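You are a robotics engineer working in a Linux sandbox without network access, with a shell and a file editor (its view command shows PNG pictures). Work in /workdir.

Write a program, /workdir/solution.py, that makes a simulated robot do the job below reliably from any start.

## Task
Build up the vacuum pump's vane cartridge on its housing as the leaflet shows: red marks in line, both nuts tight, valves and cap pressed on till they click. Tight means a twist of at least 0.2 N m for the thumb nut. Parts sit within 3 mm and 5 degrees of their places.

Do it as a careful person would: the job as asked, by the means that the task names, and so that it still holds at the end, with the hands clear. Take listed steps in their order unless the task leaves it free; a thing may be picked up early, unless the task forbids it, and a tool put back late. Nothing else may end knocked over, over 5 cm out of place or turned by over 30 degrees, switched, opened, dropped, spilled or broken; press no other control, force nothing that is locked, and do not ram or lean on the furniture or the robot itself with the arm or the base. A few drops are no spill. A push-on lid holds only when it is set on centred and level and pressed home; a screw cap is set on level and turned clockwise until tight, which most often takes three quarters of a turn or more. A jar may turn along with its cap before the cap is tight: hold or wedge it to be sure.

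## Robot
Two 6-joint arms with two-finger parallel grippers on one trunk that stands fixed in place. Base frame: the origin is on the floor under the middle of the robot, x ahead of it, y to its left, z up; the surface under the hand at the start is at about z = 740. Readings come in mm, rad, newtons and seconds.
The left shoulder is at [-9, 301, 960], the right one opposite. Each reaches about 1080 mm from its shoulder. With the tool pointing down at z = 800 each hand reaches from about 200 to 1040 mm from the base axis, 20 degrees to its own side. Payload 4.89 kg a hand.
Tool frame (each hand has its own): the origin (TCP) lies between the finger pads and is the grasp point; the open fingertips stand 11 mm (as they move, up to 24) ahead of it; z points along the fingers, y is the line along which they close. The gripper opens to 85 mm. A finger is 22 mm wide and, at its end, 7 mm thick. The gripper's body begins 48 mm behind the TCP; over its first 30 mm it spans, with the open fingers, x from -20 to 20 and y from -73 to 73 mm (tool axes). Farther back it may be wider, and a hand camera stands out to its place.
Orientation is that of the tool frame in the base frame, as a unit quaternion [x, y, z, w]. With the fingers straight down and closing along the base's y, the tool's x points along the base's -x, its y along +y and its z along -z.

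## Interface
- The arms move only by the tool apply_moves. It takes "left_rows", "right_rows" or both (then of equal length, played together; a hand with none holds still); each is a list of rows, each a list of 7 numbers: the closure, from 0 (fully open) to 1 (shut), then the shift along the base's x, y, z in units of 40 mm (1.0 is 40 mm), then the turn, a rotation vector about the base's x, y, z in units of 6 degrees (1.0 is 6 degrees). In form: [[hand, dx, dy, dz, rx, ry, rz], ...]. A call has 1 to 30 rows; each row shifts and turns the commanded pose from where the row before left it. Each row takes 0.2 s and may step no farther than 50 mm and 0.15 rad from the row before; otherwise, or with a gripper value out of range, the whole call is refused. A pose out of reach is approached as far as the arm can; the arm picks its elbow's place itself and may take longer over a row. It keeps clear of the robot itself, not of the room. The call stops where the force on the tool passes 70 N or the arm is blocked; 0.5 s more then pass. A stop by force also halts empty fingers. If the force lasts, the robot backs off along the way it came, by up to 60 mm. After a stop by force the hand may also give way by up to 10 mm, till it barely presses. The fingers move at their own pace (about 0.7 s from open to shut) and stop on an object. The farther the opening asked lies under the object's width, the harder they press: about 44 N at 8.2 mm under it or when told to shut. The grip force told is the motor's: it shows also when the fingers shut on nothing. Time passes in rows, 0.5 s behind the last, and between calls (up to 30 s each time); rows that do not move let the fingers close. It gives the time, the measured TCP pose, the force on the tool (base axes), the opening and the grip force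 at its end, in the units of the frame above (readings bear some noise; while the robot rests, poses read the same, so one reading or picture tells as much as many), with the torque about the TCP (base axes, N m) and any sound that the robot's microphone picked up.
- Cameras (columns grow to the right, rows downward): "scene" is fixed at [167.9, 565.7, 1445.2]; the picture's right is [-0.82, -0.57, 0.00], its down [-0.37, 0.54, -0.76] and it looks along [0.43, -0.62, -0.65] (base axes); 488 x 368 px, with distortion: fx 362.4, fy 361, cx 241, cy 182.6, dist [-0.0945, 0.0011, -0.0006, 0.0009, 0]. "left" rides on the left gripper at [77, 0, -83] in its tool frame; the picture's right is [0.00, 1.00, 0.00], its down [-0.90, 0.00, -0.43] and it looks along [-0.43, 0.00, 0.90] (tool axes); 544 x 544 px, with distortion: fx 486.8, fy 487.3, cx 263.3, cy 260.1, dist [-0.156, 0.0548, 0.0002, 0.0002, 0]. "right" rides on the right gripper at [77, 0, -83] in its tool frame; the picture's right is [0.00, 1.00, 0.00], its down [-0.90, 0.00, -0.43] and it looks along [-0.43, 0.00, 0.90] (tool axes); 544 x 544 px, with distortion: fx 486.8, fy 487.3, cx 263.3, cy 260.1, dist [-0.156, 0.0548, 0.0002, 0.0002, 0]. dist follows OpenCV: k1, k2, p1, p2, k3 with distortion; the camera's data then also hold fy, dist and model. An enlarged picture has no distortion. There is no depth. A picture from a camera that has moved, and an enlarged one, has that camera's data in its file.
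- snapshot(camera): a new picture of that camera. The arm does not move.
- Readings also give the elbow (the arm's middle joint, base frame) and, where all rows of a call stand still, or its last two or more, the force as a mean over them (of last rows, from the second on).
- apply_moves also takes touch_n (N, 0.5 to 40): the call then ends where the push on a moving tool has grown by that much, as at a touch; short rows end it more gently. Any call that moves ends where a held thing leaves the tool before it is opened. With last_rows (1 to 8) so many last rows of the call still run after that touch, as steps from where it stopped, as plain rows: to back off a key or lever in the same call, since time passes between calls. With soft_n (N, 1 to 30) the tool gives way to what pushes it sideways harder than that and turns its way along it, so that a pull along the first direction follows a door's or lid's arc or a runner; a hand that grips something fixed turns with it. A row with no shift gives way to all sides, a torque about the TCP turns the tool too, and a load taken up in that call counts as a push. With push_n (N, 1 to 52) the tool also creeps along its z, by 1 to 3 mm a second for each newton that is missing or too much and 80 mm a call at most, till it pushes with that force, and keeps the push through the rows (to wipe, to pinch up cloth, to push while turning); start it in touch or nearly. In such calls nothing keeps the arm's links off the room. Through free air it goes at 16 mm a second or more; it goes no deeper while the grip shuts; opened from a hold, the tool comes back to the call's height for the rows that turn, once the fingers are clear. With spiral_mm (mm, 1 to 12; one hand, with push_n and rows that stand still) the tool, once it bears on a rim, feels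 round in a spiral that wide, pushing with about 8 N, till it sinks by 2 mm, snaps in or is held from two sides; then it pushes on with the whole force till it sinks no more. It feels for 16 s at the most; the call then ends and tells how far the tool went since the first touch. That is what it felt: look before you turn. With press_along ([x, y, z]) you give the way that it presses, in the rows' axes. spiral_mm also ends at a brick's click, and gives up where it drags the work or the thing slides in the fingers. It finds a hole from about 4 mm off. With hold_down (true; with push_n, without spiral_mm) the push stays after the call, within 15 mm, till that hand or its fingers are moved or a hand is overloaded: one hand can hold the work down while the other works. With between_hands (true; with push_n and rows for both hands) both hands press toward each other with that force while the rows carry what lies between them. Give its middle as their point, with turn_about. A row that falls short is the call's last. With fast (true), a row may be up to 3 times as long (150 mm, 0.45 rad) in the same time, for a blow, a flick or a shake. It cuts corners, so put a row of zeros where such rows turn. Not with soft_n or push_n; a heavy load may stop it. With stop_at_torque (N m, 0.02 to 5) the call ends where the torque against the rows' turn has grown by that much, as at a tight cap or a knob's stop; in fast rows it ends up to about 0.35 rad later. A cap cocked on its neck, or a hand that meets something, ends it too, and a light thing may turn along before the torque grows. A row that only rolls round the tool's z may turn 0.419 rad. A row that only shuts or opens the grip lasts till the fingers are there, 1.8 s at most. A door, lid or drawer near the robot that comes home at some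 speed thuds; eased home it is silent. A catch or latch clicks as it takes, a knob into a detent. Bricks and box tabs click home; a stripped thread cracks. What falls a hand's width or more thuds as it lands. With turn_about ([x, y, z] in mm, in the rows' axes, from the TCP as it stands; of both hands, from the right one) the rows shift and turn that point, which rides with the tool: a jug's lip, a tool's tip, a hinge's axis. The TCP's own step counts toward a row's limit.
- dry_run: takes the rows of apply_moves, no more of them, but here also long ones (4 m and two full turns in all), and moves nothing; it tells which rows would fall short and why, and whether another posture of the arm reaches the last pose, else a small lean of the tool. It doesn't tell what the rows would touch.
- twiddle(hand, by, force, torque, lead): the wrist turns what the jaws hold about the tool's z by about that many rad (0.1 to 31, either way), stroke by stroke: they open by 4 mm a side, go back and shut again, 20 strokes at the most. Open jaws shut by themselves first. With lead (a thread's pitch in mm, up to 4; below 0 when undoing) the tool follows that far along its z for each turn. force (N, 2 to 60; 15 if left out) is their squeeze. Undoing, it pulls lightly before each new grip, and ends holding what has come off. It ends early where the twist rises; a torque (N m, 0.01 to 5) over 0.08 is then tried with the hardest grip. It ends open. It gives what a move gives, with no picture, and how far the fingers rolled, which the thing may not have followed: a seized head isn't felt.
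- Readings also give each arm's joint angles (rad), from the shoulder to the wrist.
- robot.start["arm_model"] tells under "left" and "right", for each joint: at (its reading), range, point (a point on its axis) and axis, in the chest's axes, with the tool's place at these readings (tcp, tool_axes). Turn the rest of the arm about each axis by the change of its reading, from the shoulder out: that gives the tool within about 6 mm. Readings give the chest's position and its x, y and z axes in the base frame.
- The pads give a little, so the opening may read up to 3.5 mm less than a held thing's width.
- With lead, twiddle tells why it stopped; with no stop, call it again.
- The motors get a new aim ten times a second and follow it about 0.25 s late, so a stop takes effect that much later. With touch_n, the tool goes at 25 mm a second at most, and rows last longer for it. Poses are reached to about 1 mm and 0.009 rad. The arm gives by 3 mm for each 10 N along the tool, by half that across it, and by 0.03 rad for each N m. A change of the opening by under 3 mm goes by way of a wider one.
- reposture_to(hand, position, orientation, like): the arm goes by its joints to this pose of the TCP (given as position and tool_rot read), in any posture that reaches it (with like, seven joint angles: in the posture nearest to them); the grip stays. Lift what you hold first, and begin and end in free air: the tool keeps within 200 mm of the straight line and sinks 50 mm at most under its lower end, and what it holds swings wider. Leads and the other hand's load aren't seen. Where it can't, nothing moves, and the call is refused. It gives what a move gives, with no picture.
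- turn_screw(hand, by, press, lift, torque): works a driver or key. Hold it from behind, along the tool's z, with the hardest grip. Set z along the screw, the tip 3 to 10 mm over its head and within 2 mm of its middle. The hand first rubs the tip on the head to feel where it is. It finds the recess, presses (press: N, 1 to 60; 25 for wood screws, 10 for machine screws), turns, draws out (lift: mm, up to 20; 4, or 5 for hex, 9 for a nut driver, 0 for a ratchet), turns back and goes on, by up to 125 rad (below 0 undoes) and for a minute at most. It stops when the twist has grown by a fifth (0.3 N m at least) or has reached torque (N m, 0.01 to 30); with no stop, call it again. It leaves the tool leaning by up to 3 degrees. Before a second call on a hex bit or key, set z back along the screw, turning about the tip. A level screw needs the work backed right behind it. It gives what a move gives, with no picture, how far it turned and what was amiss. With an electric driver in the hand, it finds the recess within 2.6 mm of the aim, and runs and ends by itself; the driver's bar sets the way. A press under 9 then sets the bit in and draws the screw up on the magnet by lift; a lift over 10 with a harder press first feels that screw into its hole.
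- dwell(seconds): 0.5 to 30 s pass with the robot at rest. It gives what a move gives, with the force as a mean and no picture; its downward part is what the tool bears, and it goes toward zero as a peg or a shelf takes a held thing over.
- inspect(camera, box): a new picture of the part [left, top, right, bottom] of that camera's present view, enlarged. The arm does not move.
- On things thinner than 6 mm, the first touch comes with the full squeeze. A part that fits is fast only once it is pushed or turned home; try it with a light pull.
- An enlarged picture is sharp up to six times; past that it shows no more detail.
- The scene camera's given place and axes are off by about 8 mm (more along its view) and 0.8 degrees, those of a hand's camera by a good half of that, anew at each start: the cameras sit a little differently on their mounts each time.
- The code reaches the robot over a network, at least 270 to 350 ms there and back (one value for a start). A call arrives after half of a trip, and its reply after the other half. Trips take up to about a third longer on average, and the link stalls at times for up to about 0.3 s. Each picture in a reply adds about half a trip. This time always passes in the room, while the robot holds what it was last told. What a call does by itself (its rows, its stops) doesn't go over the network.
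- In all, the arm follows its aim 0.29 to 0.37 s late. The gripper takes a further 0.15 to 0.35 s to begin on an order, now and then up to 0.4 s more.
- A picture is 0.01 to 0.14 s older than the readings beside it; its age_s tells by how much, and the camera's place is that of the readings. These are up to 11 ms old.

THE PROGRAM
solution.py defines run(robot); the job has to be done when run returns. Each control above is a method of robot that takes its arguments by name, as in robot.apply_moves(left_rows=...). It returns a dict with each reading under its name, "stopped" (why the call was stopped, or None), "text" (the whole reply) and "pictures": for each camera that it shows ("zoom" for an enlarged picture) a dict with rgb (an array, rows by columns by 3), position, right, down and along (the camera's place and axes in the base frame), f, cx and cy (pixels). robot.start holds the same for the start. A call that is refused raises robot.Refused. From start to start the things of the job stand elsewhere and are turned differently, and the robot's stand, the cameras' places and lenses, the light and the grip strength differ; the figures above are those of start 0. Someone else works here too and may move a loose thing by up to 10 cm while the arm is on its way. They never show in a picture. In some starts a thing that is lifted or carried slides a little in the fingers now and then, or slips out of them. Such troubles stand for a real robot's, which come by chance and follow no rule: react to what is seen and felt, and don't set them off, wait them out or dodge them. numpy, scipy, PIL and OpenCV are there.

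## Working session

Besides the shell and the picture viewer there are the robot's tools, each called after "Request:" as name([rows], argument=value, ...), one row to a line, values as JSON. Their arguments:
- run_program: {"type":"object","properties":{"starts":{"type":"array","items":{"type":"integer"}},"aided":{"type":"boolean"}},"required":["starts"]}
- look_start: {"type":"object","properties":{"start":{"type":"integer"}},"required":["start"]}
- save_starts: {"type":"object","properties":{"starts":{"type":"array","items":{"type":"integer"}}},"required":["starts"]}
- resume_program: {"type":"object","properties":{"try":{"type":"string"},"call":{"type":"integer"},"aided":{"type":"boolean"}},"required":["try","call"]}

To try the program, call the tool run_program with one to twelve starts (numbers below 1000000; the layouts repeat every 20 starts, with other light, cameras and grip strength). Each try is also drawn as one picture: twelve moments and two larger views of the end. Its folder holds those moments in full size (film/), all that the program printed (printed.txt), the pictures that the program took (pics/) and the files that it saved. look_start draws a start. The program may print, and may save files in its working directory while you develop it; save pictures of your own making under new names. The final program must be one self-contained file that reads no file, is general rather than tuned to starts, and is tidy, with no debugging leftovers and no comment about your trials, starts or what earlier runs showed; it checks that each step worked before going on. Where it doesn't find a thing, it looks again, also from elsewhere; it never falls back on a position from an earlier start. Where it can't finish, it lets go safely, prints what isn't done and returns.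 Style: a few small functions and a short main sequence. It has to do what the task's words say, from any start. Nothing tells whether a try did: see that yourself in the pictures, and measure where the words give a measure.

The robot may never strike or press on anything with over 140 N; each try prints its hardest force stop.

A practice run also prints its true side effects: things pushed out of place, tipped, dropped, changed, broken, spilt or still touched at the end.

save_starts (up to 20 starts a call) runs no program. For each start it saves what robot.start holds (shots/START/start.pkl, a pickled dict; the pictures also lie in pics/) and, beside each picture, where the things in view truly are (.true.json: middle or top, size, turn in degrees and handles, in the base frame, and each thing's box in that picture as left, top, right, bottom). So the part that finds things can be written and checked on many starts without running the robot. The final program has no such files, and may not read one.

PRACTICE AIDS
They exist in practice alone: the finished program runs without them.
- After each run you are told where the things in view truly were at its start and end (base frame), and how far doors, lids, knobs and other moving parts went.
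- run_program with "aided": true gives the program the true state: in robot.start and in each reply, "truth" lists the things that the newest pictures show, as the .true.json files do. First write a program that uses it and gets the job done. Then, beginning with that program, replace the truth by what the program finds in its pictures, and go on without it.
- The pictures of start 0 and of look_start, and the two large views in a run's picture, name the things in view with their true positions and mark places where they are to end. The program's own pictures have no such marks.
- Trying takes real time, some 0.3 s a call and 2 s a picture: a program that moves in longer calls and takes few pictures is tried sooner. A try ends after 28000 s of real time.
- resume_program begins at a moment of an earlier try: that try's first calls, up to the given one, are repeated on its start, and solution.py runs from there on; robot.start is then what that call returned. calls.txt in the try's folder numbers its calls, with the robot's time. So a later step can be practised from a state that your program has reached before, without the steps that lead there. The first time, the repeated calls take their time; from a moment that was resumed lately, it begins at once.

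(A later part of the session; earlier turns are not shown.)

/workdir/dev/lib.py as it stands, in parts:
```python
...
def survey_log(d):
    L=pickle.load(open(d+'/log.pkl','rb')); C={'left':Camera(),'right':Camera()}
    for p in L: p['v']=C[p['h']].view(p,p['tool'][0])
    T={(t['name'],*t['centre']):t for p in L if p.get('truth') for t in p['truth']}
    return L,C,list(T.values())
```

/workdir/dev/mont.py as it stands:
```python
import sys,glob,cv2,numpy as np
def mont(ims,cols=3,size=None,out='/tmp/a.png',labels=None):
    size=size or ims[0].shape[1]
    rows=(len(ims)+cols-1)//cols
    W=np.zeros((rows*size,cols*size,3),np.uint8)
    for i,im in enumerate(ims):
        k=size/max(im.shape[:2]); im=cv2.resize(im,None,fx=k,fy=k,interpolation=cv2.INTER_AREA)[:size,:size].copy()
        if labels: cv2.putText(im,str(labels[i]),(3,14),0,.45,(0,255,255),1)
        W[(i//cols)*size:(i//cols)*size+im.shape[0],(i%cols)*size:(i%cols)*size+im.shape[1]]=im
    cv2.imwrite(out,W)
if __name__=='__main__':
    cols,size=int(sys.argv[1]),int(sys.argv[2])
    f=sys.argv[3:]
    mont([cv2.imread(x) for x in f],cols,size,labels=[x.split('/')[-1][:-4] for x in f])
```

```bash
cd /workdir; ls -la . src dev; cat src/a_shapes.py
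```

```text
.:
total 40
drwxr-xr-x  8 agent agent 4096 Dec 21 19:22 .
drwxr-xr-x 22 root  root  4096 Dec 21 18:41 ..
drwxr-xr-x  2 agent agent 4096 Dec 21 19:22 dev
drwxr-xr-x  2 agent agent 4096 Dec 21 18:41 pics
drwxr-xr-x 24 agent agent 4096 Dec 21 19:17 runs
drwxr-xr-x 22 agent agent 4096 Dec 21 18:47 shots
-rw-r--r--  1 agent agent 2802 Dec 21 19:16 solution.py
drwxr-xr-x  2 agent agent 4096 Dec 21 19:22 src
drwxr-xr-x  3 agent agent 4096 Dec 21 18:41 start0

dev:
total 28
drwxr-xr-x 2 agent agent 4096 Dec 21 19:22 .
drwxr-xr-x 8 agent agent 4096 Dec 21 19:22 ..
-rw-r--r-- 1 agent agent 1745 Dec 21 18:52 base.py
-rw-r--r-- 1 agent agent 2539 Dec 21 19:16 collect.py
-rw-r--r-- 1 agent agent 3534 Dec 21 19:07 geo.py
-rw-r--r-- 1 agent agent  939 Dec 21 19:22 lib.py
-rw-r--r-- 1 agent agent  733 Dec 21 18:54 mont.py

src:
total 32
drwxr-xr-x 2 agent agent  4096 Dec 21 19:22 .
drwxr-xr-x 8 agent agent  4096 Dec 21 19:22 ..
-rw-r--r-- 1 agent agent  8134 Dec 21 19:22 a_shapes.py
-rw-r--r-- 1 agent agent 15893 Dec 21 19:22 b_vision.py
"""Build up the vacuum pump's vane cartridge on its housing, in the order of the leaflet.

The hand cameras find the parts by colour and fit edge models to them.  Each part is picked
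where the gripper has room, measured again in the fingers, set on under a force guard and then
looked at in its place.  Lengths are in mm, angles in degrees, poses are 4 x 4 matrices.
A part's frame has its origin in the middle of its underside, x along its long side.
"""
from dataclasses import dataclass
from functools import cached_property

import cv2
import numpy as np
from scipy.spatial.transform import Rotation

UP = np.array([0.0, 0.0, 1.0])


# ---------------------------------------------------------------- poses

def pose(x=0.0, y=0.0, z=0.0, yaw=0.0, pitch=0.0, roll=0.0):
    matrix = np.eye(4)
    matrix[:3, :3] = Rotation.from_euler("ZYX", [yaw, pitch, roll], degrees=True).as_matrix()
    matrix[:3, 3] = x, y, z
    return matrix


def inverse(matrix):
    return np.linalg.inv(matrix)


def apply(matrix, points):
    return np.asarray(points, float) @ matrix[:3, :3].T + matrix[:3, 3]


def nudged(matrix, shift, turn=(0.0, 0.0, 0.0)):
    """The pose shifted, and turned about its own origin, in the axes it is given in."""
    result = matrix.copy()
    result[:3, :3] = Rotation.from_rotvec(turn, degrees=True).as_matrix() @ matrix[:3, :3]
    result[:3, 3] += shift
    return result


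def turn_between(start, end):
    return Rotation.from_matrix(end[:3, :3] @ start[:3, :3].T).as_rotvec(degrees=True)


def heading(matrix):
    """The turn about the vertical, read from the y axis, which stays level in all poses used."""
    return np.degrees(np.arctan2(-matrix[0, 1], matrix[1, 1]))


def wrap(angle, period=360.0):
    return (angle + period / 2) % period - period / 2


def apart(first, second):
    return np.linalg.norm(first[:2, 3] - second[:2, 3])


# ---------------------------------------------------------------- shapes
# An edge sample is five vectors: its point, its tangent, the normals of the two faces that meet
# there, and a normal that makes it show as a crease (zero where it shows only as a silhouette).

def outline(a, b, r, count):
    """Points and outward normals round a rectangle of half sides a, b with corner radius r."""
    angles = np.radians(np.arange(0, 360, 2.0) + 1)
    normals = np.c_[np.cos(angles), np.sin(angles)]
    ring = np.sign(normals) * [a - r, b - r] + r * normals
    ring, normals = np.vstack([ring, ring[:1]]), np.vstack([normals, normals[:1]])
    run = np.r_[0, np.cumsum(np.linalg.norm(np.diff(ring, axis=0), axis=1))]
    stops = (np.arange(count) + 0.5) * run[-1] / count
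    points, normals = (np.c_[np.interp(stops, run, v[:, 0]), np.interp(stops, run, v[:, 1]),
                             np.zeros(count)] for v in (ring, normals))
    return points, normals / np.linalg.norm(normals, axis=1, keepdims=True)


def samples(*vectors):
    return np.stack(np.broadcast_arrays(*vectors), axis=1).astype(float)


def rim(a, b, r, z, count, face=UP):
    points, normals = outline(a, b, r, count)
    return samples(points + z * UP, np.cross(UP, normals), face, normals, face)


def mark(x, y, z, r, count=12, a=None, b=None, face=UP):
    """The edge of a round or oblong hole, seen only from the side that it opens to."""
    points, normals = outline(a or r, b or r, r, count)
    return samples(points + [x, y, z], np.cross(UP, normals), face, face, face)


def line(start, end, count, face=UP):
    start, end = np.array(start, float), np.array(end, float)
    points = start + np.outer((np.arange(count) + 0.5) / count, end - start)
    return samples(points, (end - start) / np.linalg.norm(end - start), face, face, face)


def sides(a, b, r, heights):
    """Upright lines that show where they form the silhouette."""
    facets = 4 if r < 1 else 36
    angles = np.arange(facets) * 2 * np.pi / facets
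    left = np.c_[np.cos(angles), np.sin(angles), 0 * angles]
    right = np.roll(left, -1, axis=0)
    middle = (left + right) / np.linalg.norm(left + right, axis=1, keepdims=True)
    points = np.sign(middle) * [a - r, b - r, 0] + r * middle
    return np.vstack([samples(points + z * UP, UP, left, right, 0 * UP) for z in heights])


def prism(a, b, r, foot, top, count):
    return np.vstack([rim(a, b, r, top, count), rim(a, b, r, foot, count // 2, -UP),
                      sides(a, b, r, np.linspace(foot, top, 5)[1:-1])])


def moved(edges, matrix):
    result = edges @ matrix[:3, :3].T
    result[:, 0] += matrix[:3, 3]
    return result


STUDS = [(-37.0, 0.0), (37.0, 0.0)]
DOWEL_HOLES = [(-26.0, -20.5), (26.0, -20.5)]
NIPPLES = [(-17.0, 19.0), (17.0, 19.0)]
STUD_TOP, SHAFT_TOP, HOUSING_HEIGHT, FLANGE_HEIGHT, RACK_HEIGHT = 87.0, 57.0, 40.0, 12.0, 16.0


def plate_edges(top, *more):
    holes = [mark(x, y, top, 3.05) for x, y in DOWEL_HOLES] + [mark(x, y, top, 3.3) for x, y in STUDS]
    return np.vstack([rim(47.9, 28.9, 11, top, 72), rim(47.9, 28.9, 11, 0, 24, -UP), *holes, *more])


def rotor_edges(top):
    body = prism(17.7, 17.7, 17.7, 0, top, 56)
    slots = [line((7.5 * sx, 2.5 * sy, top), (17 * sx, 2.5 * sy, top), 7) for sx in (-1, 1) for sy in (-1, 1)]
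    return np.vstack([body[abs(body[:, 0, 1]) > 3], mark(0, 0, top, 0.2, 20, 5.55, 4.0), *slots])


@dataclass(eq=False)
class Kind:
    name: str
    colour: str
    size: tuple        # half length, half width, corner radius, height
    period: float      # the turn after which it looks the same; 0 for round parts
    edges: np.ndarray
    count: int = 1
    bite: float = 6.0  # how far the fingertips reach down its sides

    @property
    def height(self):
        return self.size[3]


def round_kind(name, colour, r, height, chamfer, *more, **rest):
    edges = np.vstack([prism(r, r, r, 0.3, height - chamfer, 40), *more])
    return Kind(name, colour, (r, r, r, height), 0, edges, **rest)


def vane_kind(name, colour, height):
    return Kind(name, colour, (6.25, 1.95, 0.5, height), 180, prism(6.25, 1.95, 0.5, 0.6, height - 1.2, 32), 2)


PLATE = (48.0, 29.0, 11.0)
SEAL = round_kind("shaft seal", "red", 11, 8, 0.3, mark(0, 0, 7.3, 6.6, 24), bite=4.5)
TALL_ROTOR, SHORT_ROTOR = (Kind(name, "steel", (17.7, 17.7, 17.7, h), 180, rotor_edges(h), bite=11)
                           for name, h in (("tall rotor", 23.8), ("short rotor", 15.8)))
TALL_STATOR, SHORT_STATOR = (Kind(name, "steel", (*PLATE, h), 360, plate_edges(h, mark(0, 3.3, h, 22.1, 32)), bite=12)
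                             for name, h in (("tall stator", 24.0), ("short stator", 16.0)))
TALL_VANE, SHORT_VANE = vane_kind("tall vane", "brown", 23.6), vane_kind("short vane", "black", 15.6)
MIDDLE_PLATE = Kind("middle plate", "steel", (*PLATE, 10.0), 360,
                    plate_edges(10, mark(0, 0, 10, 6.8, 16), mark(0, 22, 10, 2.75)), bite=8)
COVER = Kind("end cover", "steel", (*PLATE, 12.0), 360,
             plate_edges(12, mark(0, 0, 17, 8.6, 12), mark(0, 0, 17, 6.8, 12),
                         *[mark(x, y, 18.3, 3) for x, y in NIPPLES]), bite=10)
DOWEL = Kind("dowel pin", "steel", (2.5, 2.5, 2.5, 84.0), 0,
             np.vstack([sides(2.5, 2.5, 2.5, np.linspace(4, 80, 20)), rim(1.6, 1.6, 1.6, 84, 16),
                        rim(1.6, 1.6, 1.6, 0, 16, -UP)]), 2, bite=10)
COLLAR = round_kind("spacer collar", "black", 8, 10, 0.3, mark(0, 0, 10, 3.9, 16), count=2, bite=7)
NUT = round_kind("thumb nut", "brass", 12.2, 15, 0.3, mark(0, 0, 15, 3.9, 16), count=2, bite=8)
CAP = round_kind("bearing cap", "blue", 12.1, 11.5, 0.9)
VALVE = round_kind("exhaust valve", "green", 7, 12, 0.9, count=2)

HOUSING = Kind("housing", "steel", (*PLATE, 0.0), 360,
               np.vstack([rim(48, 29, 11, 0, 96), mark(0, 0, 0, 11.65, 32),
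                          *[mark(x, y, 0, 3.1, 16) for x, y in DOWEL_HOLES]]))
RACK = Kind("rack", "steel", (75.0, 34.0, 0.5, RACK_HEIGHT), 360,
            np.vstack([rim(75, 34, 0.5, RACK_HEIGHT, 96), *[mark(x, 18, 38, 6, 12) for x in (-36, 36)],
                       *[mark(x, -18, RACK_HEIGHT, 0.2, 12, 7, 2.5) for x in (-54, -18, 18, 54)]]))


@dataclass(eq=False)
class Part:
    kind: Kind
    pose: np.ndarray
    score: float = 1.0
```

```bash
cd /workdir; cat src/b_vision.py; cat dev/lib.py dev/base.py dev/collect.py
```

```text
# ---------------------------------------------------------------- pictures

class View:
    """One picture of a hand camera, without distortion, placed by that camera's calibration."""

    def __init__(self, picture, camera):
        self.camera, self.rgb = camera, picture["rgb"]
        self.given_f, self.centre = picture["f"], np.array([picture["cx"], picture["cy"]])
        if "dist" in picture:
            lens = np.array([[picture["f"], 0, picture["cx"]], [0, picture["fy"], picture["cy"]], [0, 0, 1]])
            pinhole = lens.copy()
            pinhole[1, 1] = picture["f"]
            self.rgb = cv2.undistort(self.rgb, lens, np.array(picture["dist"], float), None, pinhole)
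        self.given = np.eye(4)
        self.given[:3, :3] = Rotation.from_matrix(
            np.array([picture["right"], picture["down"], picture["along"]]).T).as_matrix()
        self.given[:3, 3] = picture["position"]
        self.smooth = cv2.GaussianBlur(np.sqrt(self.rgb.astype(np.float32) + 2), (0, 0), 0.8)

    @property
    def pose(self):
        return nudged(self.given, -self.camera.offset) @ self.camera.error

    @property
    def tool(self):
        return nudged(self.given, -self.camera.offset) @ inverse(MOUNT)

    @property
    def f(self):
        return self.given_f * self.camera.scale

    def project(self, points):
        local = apply(inverse(self.pose), points)
        return local[..., :2] / local[..., 2:] * self.f + self.centre

    def on_plane(self, pixels, z):
        place = self.pose
        rays = np.c_[(pixels - self.centre) / self.f, np.ones(len(pixels))] @ place[:3, :3].T
        return place[:3, 3] + rays * (z - place[2, 3]) / rays[:, 2:]

    def pixels_per_mm(self, point):
        return self.f / apply(inverse(self.pose), point)[2]

    def lookup(self, image, pixels):
        pixels = np.atleast_2d(pixels).astype(np.float32)
        return cv2.remap(image, pixels[..., 0], pixels[..., 1], cv2.INTER_LINEAR).reshape(
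            pixels.shape[:-1] + image.shape[2:])

    def share(self, mask, points):
        """The share of these points that falls on the mask."""
        return self.lookup(mask.astype(np.float32), self.project(points)[None]).mean()

    @cached_property
    def clear(self):
        """The pixels that neither the border nor the open fingers cover."""
        mask = np.zeros(self.rgb.shape[:2], np.uint8)
        mask[3:-3, 3:-3] = 1
        for side in (-1, 1):
            finger = [(x, side * y, z) for x in (-15, 15) for y in (38, 65) for z in (-35, 15)]
            corners = self.project(apply(self.tool, finger)).astype(np.int32)
            cv2.fillConvexPoly(mask, cv2.convexHull(corners), 0)
        return mask > 0

    @cached_property
    def colours(self):
        """Masks of the parts' colours, judged against the bench's wood round about."""
        r, g, b = cv2.split(np.log(cv2.GaussianBlur(self.rgb.astype(np.float32), (0, 0), 0.7) + 6))
        tones = np.dstack([r - b, g - (r + b) / 2, (r + g + b) / 3])
        if self.camera.wood is None:
            seen = tones[self.clear]
            self.camera.wood = np.median(seen[seen[:, 0] > np.percentile(seen[:, 0], 40)], axis=0)
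        alike = (abs(tones[..., :2] - self.camera.wood[:2]) < [0.15, 0.05]).all(axis=2) & self.clear
        wood = mean = np.median(tones[alike], axis=0) if alike.sum() > 2000 else self.camera.wood
        for limit, spread in ((0.22, 8), (0.15, 3)):
            weight = (abs(tones - wood) < [limit, 0.07, 3 * limit]).all(axis=2, keepdims=True) * np.float32(1)
            sums = cv2.resize(np.dstack([tones * weight, weight]), (68, 68), interpolation=cv2.INTER_AREA)
            sums = cv2.GaussianBlur(sums, (0, 0), spread) + np.float32(1e-3 * np.r_[mean, 1])
            wood = cv2.resize(sums[..., :3] / sums[..., 3:], tones.shape[1::-1])
        warm, green, light = cv2.split(tones - wood)
        masks = {"green": (green > 0.15) & (warm < -0.05), "brass": (green > 0.08) & (warm > 0.15),
                 "red": (green < -0.14) & (warm > -0.1), "brown": (green < -0.04) & (warm > 0.1),
                 "blue": (warm < -0.7) & (green < 0.1) & (light > -1.3),
                 "steel": (warm < -0.2) & (warm > -0.75) & (abs(green) < 0.16) & (light > -1.1),
                 "black": (light < -0.5) & (abs(green) < 0.14) & (warm < 0.2) & (warm > -0.75),
                 "wood": (abs(warm) < 0.18) & (abs(green) < 0.07) & (light > -0.55)}
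        masks = {name: mask & self.clear for name, mask in masks.items()}
        wide = cv2.morphologyEx(masks["wood"].astype(np.uint8), cv2.MORPH_OPEN, np.ones((5, 5)))
        _, labels, stats, _ = cv2.connectedComponentsWithStats(wide)
        masks["wood"] = (wide > 0) & (stats[labels, cv2.CC_STAT_AREA] > 3000)
        return masks

    def edge_field(self, blur):
        """The edges' direction as a doubled angle, of length near 1 where an edge is near."""
        dx, dy = (cv2.Sobel(self.smooth, cv2.CV_32F, i, 1 - i, scale=1 / 8) for i in (1, 0))
        tensor = np.dstack([(dx * dx - dy * dy).sum(2), (2 * dx * dy).sum(2), (dx * dx + dy * dy).sum(2)])
        field = tensor[..., :2] / (tensor[..., 2:] + 0.08)
        return cv2.GaussianBlur(field, (0, 0), blur)


MOUNT = pose(77, 0, -83, pitch=-25.5) @ pose(yaw=90)


class Camera:
    """What is learnt about a hand camera: its true mount and focal length, and the wood's colour."""

    def __init__(self):
        self.error, self.scale, self.wood = np.eye(4), 1.0, None
        self.offset, self.offsets = np.zeros(3), []

    def view(self, picture, tool_position):
        view = View(picture, self)
        self.offsets.append((view.given @ inverse(MOUNT))[:3, 3] - tool_position)
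        self.offset = np.median(self.offsets, axis=0)
        return view


# ---------------------------------------------------------------- fitting edge models

def showing(edges, eye):
    """Which samples show from the eye, or from each of several eyes."""
    first, second, crease = (eye @ edges[:, k].T - (edges[:, 0] * edges[:, k]).sum(1) for k in (2, 3, 4))
    return (first * second < 0) | (crease > 0)


def measure(view, edges, reach):
    """Look across each showing sample for the picture's edge.

    Gives the points, how their pixels move across the edge as they move, the edges' distances
    in pixels and their weights."""
    place = view.pose
    edges = edges[showing(edges, place[:3, 3])]
    pixels = view.project(edges[:, 0])
    along = view.project(edges[:, 0] + 0.1 * edges[:, 1]) - pixels
    along /= np.linalg.norm(along, axis=1, keepdims=True)
    across = along[:, ::-1] * [-1, 1]
    steps = np.arange(-np.ceil(reach) - 1, np.ceil(reach) + 1.1, 0.5)
    profile = sum(view.lookup(view.smooth, (pixels + k * along)[:, None] + across[:, None] * steps[:, None])
                  for k in (-1.2, 0, 1.2)) / 3
    slope, steps = np.linalg.norm(profile[:, 2:] - profile[:, :-2], axis=2), steps[1:-1]
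    peaks = (slope[:, 1:-1] >= slope[:, :-2]) & (slope[:, 1:-1] >= slope[:, 2:])
    best = (peaks * np.sqrt(slope[:, 1:-1]) * np.exp(-(steps[1:-1] / reach) ** 2)).argmax(1)
    rows = np.arange(len(best))
    before, peak, after = (slope[rows, best + k] for k in range(3))
    gaps = steps[best + 1] + np.clip(0.25 * (before - after) / np.minimum(before - 2 * peak + after, -1e-6), -1, 1)
    inside = ((pixels > reach + 2) & (pixels < len(view.rgb) - reach - 3)).all(1)
    weights = np.clip((peak - 0.1) / 0.3, 0, 1) * peaks[rows, best] * inside
    depth = (edges[:, 0] - place[:3, 3]) @ place[:3, 2]
    gradient = np.c_[across * view.f, -(across * (pixels - view.centre)).sum(1)] @ place[:3, :3].T
    return edges[:, 0], gradient / depth[:, None], gaps, weights


def solve(jacobian, gaps, weights, sigmas, done, spread):
    """A robust least-squares step; sigmas say how far each value may go from its first guess."""
    free = np.flatnonzero(sigmas)
    jacobian, stiffness, step = jacobian[:, free], np.asarray(sigmas, float)[free] ** -2, np.zeros(len(sigmas))
    for k in (3, 2, 1.5, 1, 1, 1):
        weighted = jacobian.T * (weights / (1 + ((gaps - jacobian @ step[free]) / (k * spread)) ** 2) ** 2)
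        step[free] = np.linalg.solve(weighted @ jacobian + np.diag(stiffness), weighted @ gaps - stiffness * done[free])
    return step


def motion_jacobian(points, gradient, frame):
    """How the samples' pixels move with a shift along, and a turn about, the frame's axes."""
    return np.c_[gradient @ frame[:3, :3], np.radians(np.cross(points - frame[:3, 3], gradient)) @ frame[:3, :3]]


def fit(views, kind, guess, sigmas, reach, axes=np.eye(4)):
    """Fit a part's pose to pictures; its score is the share of the model that lies on edges."""
    found, done, frame = guess, np.zeros(6), axes.copy()
    scale = views[0].pixels_per_mm(guess[:3, 3])
    near = max(1.0, 0.25 * scale)
    for pixels in np.geomspace(max(reach * scale, 2 * near), 2 * near, 5):
        frame[:3, 3] = found[:3, 3]
        points, gradient, gaps, weights = map(
            np.concatenate, zip(*[measure(view, moved(kind.edges, found), pixels) for view in views]))
        step = solve(motion_jacobian(points, gradient, frame), gaps, weights, sigmas, done, 0.4 * pixels)
        done += step
        found = nudged(found, frame[:3, :3] @ step[:3], frame[:3, :3] @ step[3:])
    hits = [weights * np.exp(-(gaps / near) ** 2)
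            for _, _, gaps, weights in (measure(view, moved(kind.edges, found), 2 * near) for view in views)]
    return Part(kind, found, np.concatenate(hits).mean())


def scan(view, edges, spots, yaws, step):
    """Try a model at all spots and yaws; gives each spot's best score and yaw."""
    place, spots = view.pose, np.asarray(spots)
    field = view.edge_field(max(0.6, 0.4 * step * view.pixels_per_mm(spots.mean(0))))
    origins = apply(inverse(place), spots).astype(np.float32)[:, None]
    scores = []
    for yaw in yaws:
        turned = moved(edges, pose(yaw=yaw))
        shown = showing(turned, place[:3, 3] - spots)
        turned, shown = turned[shown.any(0)], shown[:, shown.any(0)]
        points, tangents = (np.float32(turned[:, k] @ place[:3, :3]) for k in (0, 1))
        local = origins + points
        flat = local[..., :2] / local[..., 2:]
        dx, dy = np.moveaxis(tangents[:, :2] - flat * tangents[:, 2:], 2, 0)
        seen = view.lookup(field, flat * np.float32(view.f) + np.float32(view.centre))
        match = (seen[..., 0] * (dy * dy - dx * dx) - seen[..., 1] * 2 * dx * dy) / (dx * dx + dy * dy + 1e-9)
        scores.append((match * shown).sum(1) / shown.sum(1))
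    return np.max(scores, axis=0), np.asarray(yaws)[np.argmax(scores, axis=0)]


def guesses(view, kind, mask, z, limit):
    """The likeliest poses of a kind that stands at height z with its top on the mask."""
    a, b, r, height = kind.size
    step = np.clip(b / 7, 0.8, 3.5)
    scale = view.pixels_per_mm(view.on_plane(view.centre[None], z)[0])
    width = int(max(3, min(b, 12) * scale * 1.6))
    mask = cv2.dilate(mask.astype(np.uint8), np.ones((width, width)))
    stride = max(1, int(step * scale))
    rows, columns = np.nonzero(mask[::stride, ::stride])
    if not 0 < len(rows) < 30000:
        return []
    spots = view.on_plane(np.c_[columns, rows] * stride, z + height) - height * UP
    edges = kind.edges
    if r == b:
        edges, yaws = prism(a, b, r, 0, height, 28), [0.0]
    elif b > 10:
        edges, yaws = rim(a, b, r, height, 36), np.arange(0, 180, 6.0)
    else:
        yaws = np.arange(0, 180, 12.0)
    scores, yaws = scan(view, edges, spots, yaws, step)
    found = []
    while len(found) < limit and scores.max() > 0.2:
        best = scores.argmax()
        found.append(pose(*spots[best], yaw=yaws[best]))
        scores[np.linalg.norm(spots - spots[best], axis=1) < max(b * 0.7, 3)] = 0
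    return found


def settle_guess(view, kind, guess):
    """Fit a kind that stands flat near a rough pose, trying each way round that it may stand."""
    starts = [guess]
    if kind.period == 360:
        starts.append(guess @ pose(yaw=180))
    elif kind.period and kind.size[2] == kind.size[1]:
        centre = fit([view], kind, guess, (3, 3, 0, 0, 0, 0), 2).pose[:3, 3]
        starts = [pose(*centre, yaw=scan(view, kind.edges, [centre], np.arange(0, 180, 4.0), 1)[1][0])]
    sigmas = (3, 3, 0, 0, 0, 10 if kind.period else 0)
    reach = np.clip(kind.size[1] / 8, 1.2, 3)
    return max((fit([view], kind, start, sigmas, reach) for start in starts), key=lambda part: part.score)


def surround(part, margin, z):
    a, b, r, _ = part.kind.size
    return apply(part.pose, outline(a + margin, b + margin, r + margin, 32)[0] + z * UP)


def looks_right(view, part):
    """Whether a fitted part is in full view and of its own colour."""
    kind = part.kind
    face = surround(part, -min(2.0, kind.size[1] * 0.6), kind.height - 0.5)
    return (part.score > 0.42 and view.share(view.clear, surround(part, 0, kind.height)) > 0.85
            and view.share(view.colours[kind.colour], face) > 0.5)


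def overlap(first, second):
    """Whether either part's middle lies in the other."""
    return any(distance_outside(one.kind.size, apply(inverse(one.pose), other.pose[:3, 3])) < 1.5
               for one, other in ((first, second), (second, first)))


def distance_outside(size, points):
    """Signed distance in plan from a rounded rectangle."""
    a, b, r = size[:3]
    dx, dy = abs(points[..., 0]) - a + r, abs(points[..., 1]) - b + r
    return np.hypot(np.maximum(dx, 0), np.maximum(dy, 0)) + np.minimum(np.maximum(dx, dy), 0) - r


def detect(view, family, z, limit=6, anywhere=False):
    """All parts of a family of look-alikes that stand at height z in the picture."""
    first = family[0]
    mask = view.colours[first.colour]
    if not anywhere:
        reach = (first.size[1] + 25) * view.pixels_per_mm(view.on_plane(view.centre[None], z)[0])
        mask = mask & (cv2.distanceTransform(np.uint8(~view.colours["wood"]), cv2.DIST_L2, 3) < reach * 0.5)
    found = []
    for guess in guesses(view, first, mask, z, limit):
        top = view.project(apply(guess, first.height * UP))[None]
        fits = [settle_guess(view, kind, nudged(guess, view.on_plane(top, z + kind.height)[0]
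                                                - kind.height * UP - guess[:3, 3])) for kind in family]
        part = max(fits, key=lambda part: part.score)
        if looks_right(view, part) and (anywhere or view.share(view.colours["wood"], surround(part, 9, 0)) > 0.15):
            found.append(part)
    return strongest(found)


def strongest(parts):
    kept = []
    for part in sorted(parts, key=lambda part: -part.score):
        if not any(overlap(part, other) for other in kept):
            kept.append(part)
    return kept


def calibrate(views, housing):
    """Fit one camera's mount and focal length, and the housing's pose, to views of the housing."""
    camera, done = views[0].camera, np.zeros(11)
    sigmas = np.array([8, 8, 8, 0.8, 0.8, 0.8, 0.6, 30, 30, 30, 10])
    for reach in (24, 16, 10, 6, 4, 3, 3):
        blocks = []
        for view in views:
            points, gradient, gaps, weights = measure(view, moved(HOUSING.edges, housing), reach)
            depth = apply(inverse(view.pose), points)[:, 2]
            zoom = -0.01 * depth * (gradient @ view.pose[:3, 2])
            body = motion_jacobian(points, gradient, pose(*housing[:3, 3]))[:, [0, 1, 2, 5]]
            blocks.append((np.c_[-motion_jacobian(points, gradient, view.pose), zoom, body], gaps, weights))
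        jacobian, gaps, weights = map(np.concatenate, zip(*blocks))
        step = solve(jacobian, gaps, weights * 0.2, sigmas, done, 0.35 * reach)
        done += step
        camera.error = camera.error @ nudged(np.eye(4), step[:3], step[3:6])
        camera.scale *= 1 + step[6] / 100
        housing = nudged(housing, step[7:10], step[10] * UP)
    return fit(views, HOUSING, housing, np.zeros(6), 0)

import glob,pickle,json,sys,time
sys.path.insert(0,'/workdir/dev')
from mont import mont
for _f in sorted(glob.glob('/workdir/src/*.py')): exec(compile(open(_f).read(),_f,'exec'))
np.set_printoptions(precision=2,suppress=True,linewidth=200)
def draw(view,parts,label=True):
    im=view.rgb[...,::-1].copy()
    for p in parts:
        e=moved(p.kind.edges,p.pose); e=e[showing(e,view.pose[:3,3])]
        for u in view.project(e[:,0]): cv2.circle(im,(int(u[0]*8),int(u[1]*8)),4,(0,255,0),-1,cv2.LINE_AA,3)
        u=view.project(p.pose[:3,3])
        if label: cv2.putText(im,f'{p.kind.name[:9]} {p.score:.2f}',(int(u[0])+8,int(u[1])-8),0,.4,(0,0,255),1)
    return im
def survey_log(d):
    L=pickle.load(open(d+'/log.pkl','rb')); C={'left':Camera(),'right':Camera()}
    for p in L: p['v']=C[p['h']].view(p,p['tool'][0])
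    T={(t['name'],*t['centre']):t for p in L if p.get('truth') for t in p['truth']}
    return L,C,list(T.values())
import numpy as np, cv2, pickle
from scipy.spatial.transform import Rotation as Rot
np.set_printoptions(precision=2,suppress=True,linewidth=200)
D=Rot.from_quat([0,1,0,0])
def yawR(a,tilt=0): return Rot.from_euler('z',a,degrees=True)*Rot.from_euler('y',tilt,degrees=True)*D
class B:
    def __init__(s,robot): s.r=robot; s.st=dict(robot.start); s.g={'left':0,'right':0}; s.log=[]
    def pose(s,h): return np.array(s.st[h+'_position']),Rot.from_quat(s.st[h+'_tool_rot'])
    def go(s,h,p,R,g=None,step=40,**kw):
        if g is not None: s.g[h]=g
        p0,R0=s.pose(h)
        d=np.array(p)-p0; w=(R*R0.inv()).as_rotvec()
        n=int(min(30,max(1,np.ceil(np.linalg.norm(d)/step),np.ceil(np.linalg.norm(w)/0.14))))
        row=[s.g[h],*(d/n/40),*(np.degrees(w/n)/6)]
        r=s.r.apply_moves(**{h+'_rows':[row]*n},**kw)
        s.st.update(r)
        return r
    def err(s,h,p,R):
        p0,R0=s.pose(h)
        return p0-np.array(p),np.degrees((R0*R.inv()).as_rotvec())
    def dwell(s,t=0.5): s.st.update(s.r.dwell(seconds=t))
    def aim(s,h,tgt,R,dist):
        c=np.array([77,0,-83.]);a=np.array([-.4305,0,.9026])
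        return s.go(h,np.array(tgt)-R.apply(c+a*dist),R)
    def zoom(s,h,z,c=(263,260),tag=''):
        k=272/z
        r=s.r.inspect(camera=h,box=[c[0]-k,c[1]-k,c[0]+k,c[1]+k])
        p=dict(r['pictures']['zoom']); p['tool']=(s.st[h+'_position'],s.st[h+'_tool_rot']); p['tag']=tag;p['h']=h
        s.log.append(p); return r
    def snap(s,h,tag=''):
        r=s.r.snapshot(camera=h)
        p=dict(r['pictures'][h]); p['tool']=(s.st.get(h+'_position'),s.st.get(h+'_tool_rot')); p['tag']=tag;p['h']=h;p['truth']=r.get('truth')
        s.log.append(p); return r
    def save(s): pickle.dump(s.log,open('log.pkl','wb'))
import numpy as np, cv2, pickle
from scipy.spatial.transform import Rotation as Rot
np.set_printoptions(precision=2,suppress=True,linewidth=200)
D=Rot.from_quat([0,1,0,0])
def yawR(a,tilt=0): return Rot.from_euler('z',a,degrees=True)*Rot.from_euler('y',tilt,degrees=True)*D
class B:
    def __init__(s,robot): s.r=robot; s.st=dict(robot.start); s.g={'left':0,'right':0}; s.log=[]
    def pose(s,h): return np.array(s.st[h+'_position']),Rot.from_quat(s.st[h+'_tool_rot'])
    def go(s,h,p,R,g=None,step=40,**kw):
        if g is not None: s.g[h]=g
        p0,R0=s.pose(h)
        d=np.array(p)-p0; w=(R*R0.inv()).as_rotvec()
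        n=int(min(30,max(1,np.ceil(np.linalg.norm(d)/step),np.ceil(np.linalg.norm(w)/0.14))))
        row=[s.g[h],*(d/n/40),*(np.degrees(w/n)/6)]
        r=s.r.apply_moves(**{h+'_rows':[row]*n},**kw)
        s.st.update(r)
        return r
    def err(s,h,p,R):
        p0,R0=s.pose(h)
        return p0-np.array(p),np.degrees((R0*R.inv()).as_rotvec())
    def dwell(s,t=0.5): s.st.update(s.r.dwell(seconds=t))
    def aim(s,h,tgt,R,dist):
        c=np.array([77,0,-83.]);a=np.array([-.4305,0,.9026])
        return s.go(h,np.array(tgt)-R.apply(c+a*dist),R)
    def zoom(s,h,z,c=(263,260),tag=''):
        k=272/z
        r=s.r.inspect(camera=h,box=[c[0]-k,c[1]-k,c[0]+k,c[1]+k])
        p=dict(r['pictures']['zoom']); p['tool']=(s.st[h+'_position'],s.st[h+'_tool_rot']); p['tag']=tag;p['h']=h
        s.log.append(p); return r
    def snap(s,h,tag=''):
        r=s.r.snapshot(camera=h)
        p=dict(r['pictures'][h]); p['tool']=(s.st.get(h+'_position'),s.st.get(h+'_tool_rot')); p['tag']=tag;p['h']=h;p['truth']=r.get('truth')
        s.log.append(p); return r
    def save(s): pickle.dump(s.log,open('log.pkl','wb'))
def run(robot):
    b=B(robot); T=[]
    def view(h,x,y,yaw,tilt):
        r=b.go(h,[x,y,1080],yawR(yaw,tilt)); r=b.snap(h,'survey'); T.extend(r['truth'])
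    b.go('left',[470,250,1080],yawR(0,10))
    b.snap('left','survey')
    view('right',470,-360,-10,10)
    view('right',720,-340,-15,0)
    view('right',760,-90,0,10)
    view('right',470,-90,0,10)
    d=[t['centre'] for t in T if t['name']=='dowel pin']
    H=[d[0][0]-48,max(x[1] for x in d)+164,780]
    print(H)
    def calib(h):
        b.go(h,[H[0]-100,H[1],1000],D)
        for yaw,tilt,dist in ((-80,0,230),(0,22,230),(0,-20,240),(80,0,230)):
            b.aim(h,H,yawR(yaw,tilt),dist); b.zoom(h,1.9,tag='calib')
    calib('right')
    b.go('right',[450,-380,1080],D)
    view('left',720,230,10,0)
    calib('left')
    b.save()
```

View /workdir/start0/pics/000_scene.png

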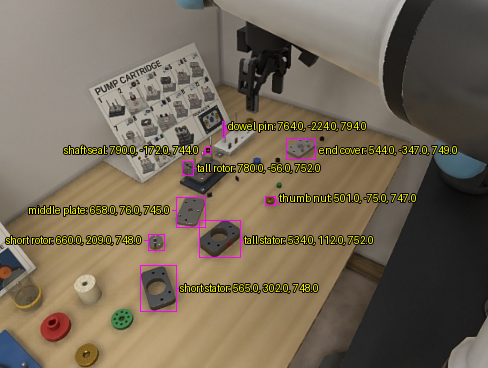

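```bash
cd /workdir; ls runs shots/0 shots/0/pics; cat shots/0/pics/*scene.true.json | head -c 5000; cat dev/mont.py
```

```text
runs:
002_start0
003_start0
004_start0
005_start0
006_start0
007_start1
007_start2
007_start3
007_start4
008_start10
008_start11
008_start12
008_start13
008_start14
008_start15
008_start16
008_start5
008_start6
008_start7
008_start8
008_start9
009_start0

shots/0:
pics
start.pkl

shots/0/pics:
000_left.json
000_left.png
000_left.true.json
000_right.json
000_right.png
000_right.true.json
000_scene.json
000_scene.png
000_scene.true.json
{"time_s": 0.0, "things": [{"name": "shaft seal", "centre": [790.0, -172.0, 744.0], "size": [22.0, 22.0, 8.0], "yaw": 15.0, "tilt": 0, "foot_top_z": [740.0, 748.0], "box": [205, 147, 210, 153]}, {"name": "tall rotor", "centre": [780.0, -56.0, 752.0], "size": [35.0, 35.0, 24.0], "yaw": -8.0, "tilt": 0, "foot_top_z": [740.0, 764.0], "box": [182, 161, 193, 175]}, {"name": "tall stator", "centre": [534.0, 112.0, 752.0], "size": [96.0, 58.0, 24.0], "yaw": -99.0, "tilt": 0, "foot_top_z": [740.0, 764.0], "box": [199, 220, 240, 257]}, {"name": "tall vane", "centre": [728.0, -206.0, 764.0], "size": [13.0, 4.0, 24.0], "yaw": -90.0, "tilt": 0, "foot_top_z": [752.0, 775.0]}, {"name": "tall vane", "centre": [728.0, -242.0, 764.0], "size": [13.0, 4.0, 24.0], "yaw": -90.0, "tilt": 0, "foot_top_z": [752.0, 775.0]}, {"name": "short rotor", "centre": [660.0, 209.0, 748.0], "size": [35.0, 35.0, 16.0], "yaw": -47.0, "tilt": 0, "foot_top_z": [740.0, 756.0], "box": [148, 234, 164, 250]}, {"name": "short stator", "centre": [565.0, 302.0, 748.0], "size": [96.0, 58.0, 16.0], "yaw": -32.0, "tilt": 0, "foot_top_z": [740.0, 756.0], "box": [140, 265, 176, 311]}, {"name": "short vane", "centre": [629.0, -102.0, 748.0], "size": [13.0, 4.0, 16.0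], "yaw": -17.0, "tilt": 0, "foot_top_z": [740.0, 755.0]}, {"name": "short vane", "centre": [653.0, -1.0, 748.0], "size": [13.0, 4.0, 16.0], "yaw": 47.0, "tilt": 0, "foot_top_z": [740.0, 755.0]}, {"name": "middle plate", "centre": [658.0, 76.0, 745.0], "size": [96.0, 58.0, 10.0], "yaw": 112.0, "tilt": 0, "foot_top_z": [740.0, 750.0], "box": [176, 197, 205, 227]}, {"name": "end cover", "centre": [544.0, -347.0, 749.0], "size": [96.0, 58.0, 19.0], "yaw": 80.0, "tilt": 0, "foot_top_z": [740.0, 759.0], "box": [286, 138, 315, 159]}, {"name": "dowel pin", "centre": [764.0, -224.0, 794.0], "size": [5.0, 5.0, 84.0], "yaw": -90.0, "tilt": 0, "foot_top_z": [752.0, 837.0], "box": [222, 121, 224, 137]}, {"name": "spacer collar", "centre": [575.0, -249.0, 745.0], "size": [16.0, 16.0, 10.0], "yaw": -172.0, "tilt": 0, "foot_top_z": [740.0, 750.0]}, {"name": "dowel pin", "centre": [764.0, -296.0, 794.0], "size": [5.0, 5.0, 84.0], "yaw": -90.0, "tilt": 0, "foot_top_z": [752.0, 837.0]}, {"name": "spacer collar", "centre": [508.0, -438.0, 745.0], "size": [16.0, 16.0, 10.0], "yaw": 32.0, "tilt": 0, "foot_top_z": [740.0, 750.0]}, {"name": "thumb nut", "centre": [501.0, -75.0, 747.0], "size": [25.0, 25.0, 15.0], "yaw": -77.0, "tilt": 0, "foot_top_z": [740.0, 755.0], "box": [265, 196, 275, 205]}]}import sys,glob,cv2,numpy as np
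def mont(ims,cols=3,size=None,out='/tmp/a.png',labels=None):
    size=size or ims[0].shape[1]
    rows=(len(ims)+cols-1)//cols
    W=np.zeros((rows*size,cols*size,3),np.uint8)
    for i,im in enumerate(ims):
        k=size/max(im.shape[:2]); im=cv2.resize(im,None,fx=k,fy=k,interpolation=cv2.INTER_AREA)[:size,:size].copy()
        if labels: cv2.putText(im,str(labels[i]),(3,14),0,.45,(0,255,255),1)
        W[(i//cols)*size:(i//cols)*size+im.shape[0],(i%cols)*size:(i%cols)*size+im.shape[1]]=im
    cv2.imwrite(out,W)
if __name__=='__main__':
    cols,size=int(sys.argv[1]),int(sys.argv[2])
    f=sys.argv[3:]
    mont([cv2.imread(x) for x in f],cols,size,labels=[x.split('/')[-1][:-4] for x in f])
```

```bash
cd /workdir; cat > /tmp/t.py <<'E'
exec(open('/workdir/dev/lib.py').read())
L,C,T=survey_log('runs/008_start13')
ims=[p['v'].rgb[...,::-1] for p in L if p['tag']=='survey']
mont(ims,3,544)
ims=[p['v'].rgb[...,::-1] for p in L if p['tag']=='calib']
mont(ims,4,400,out='/tmp/b.png')
E
python3 /tmp/t.py
```

```text
(no output)
```

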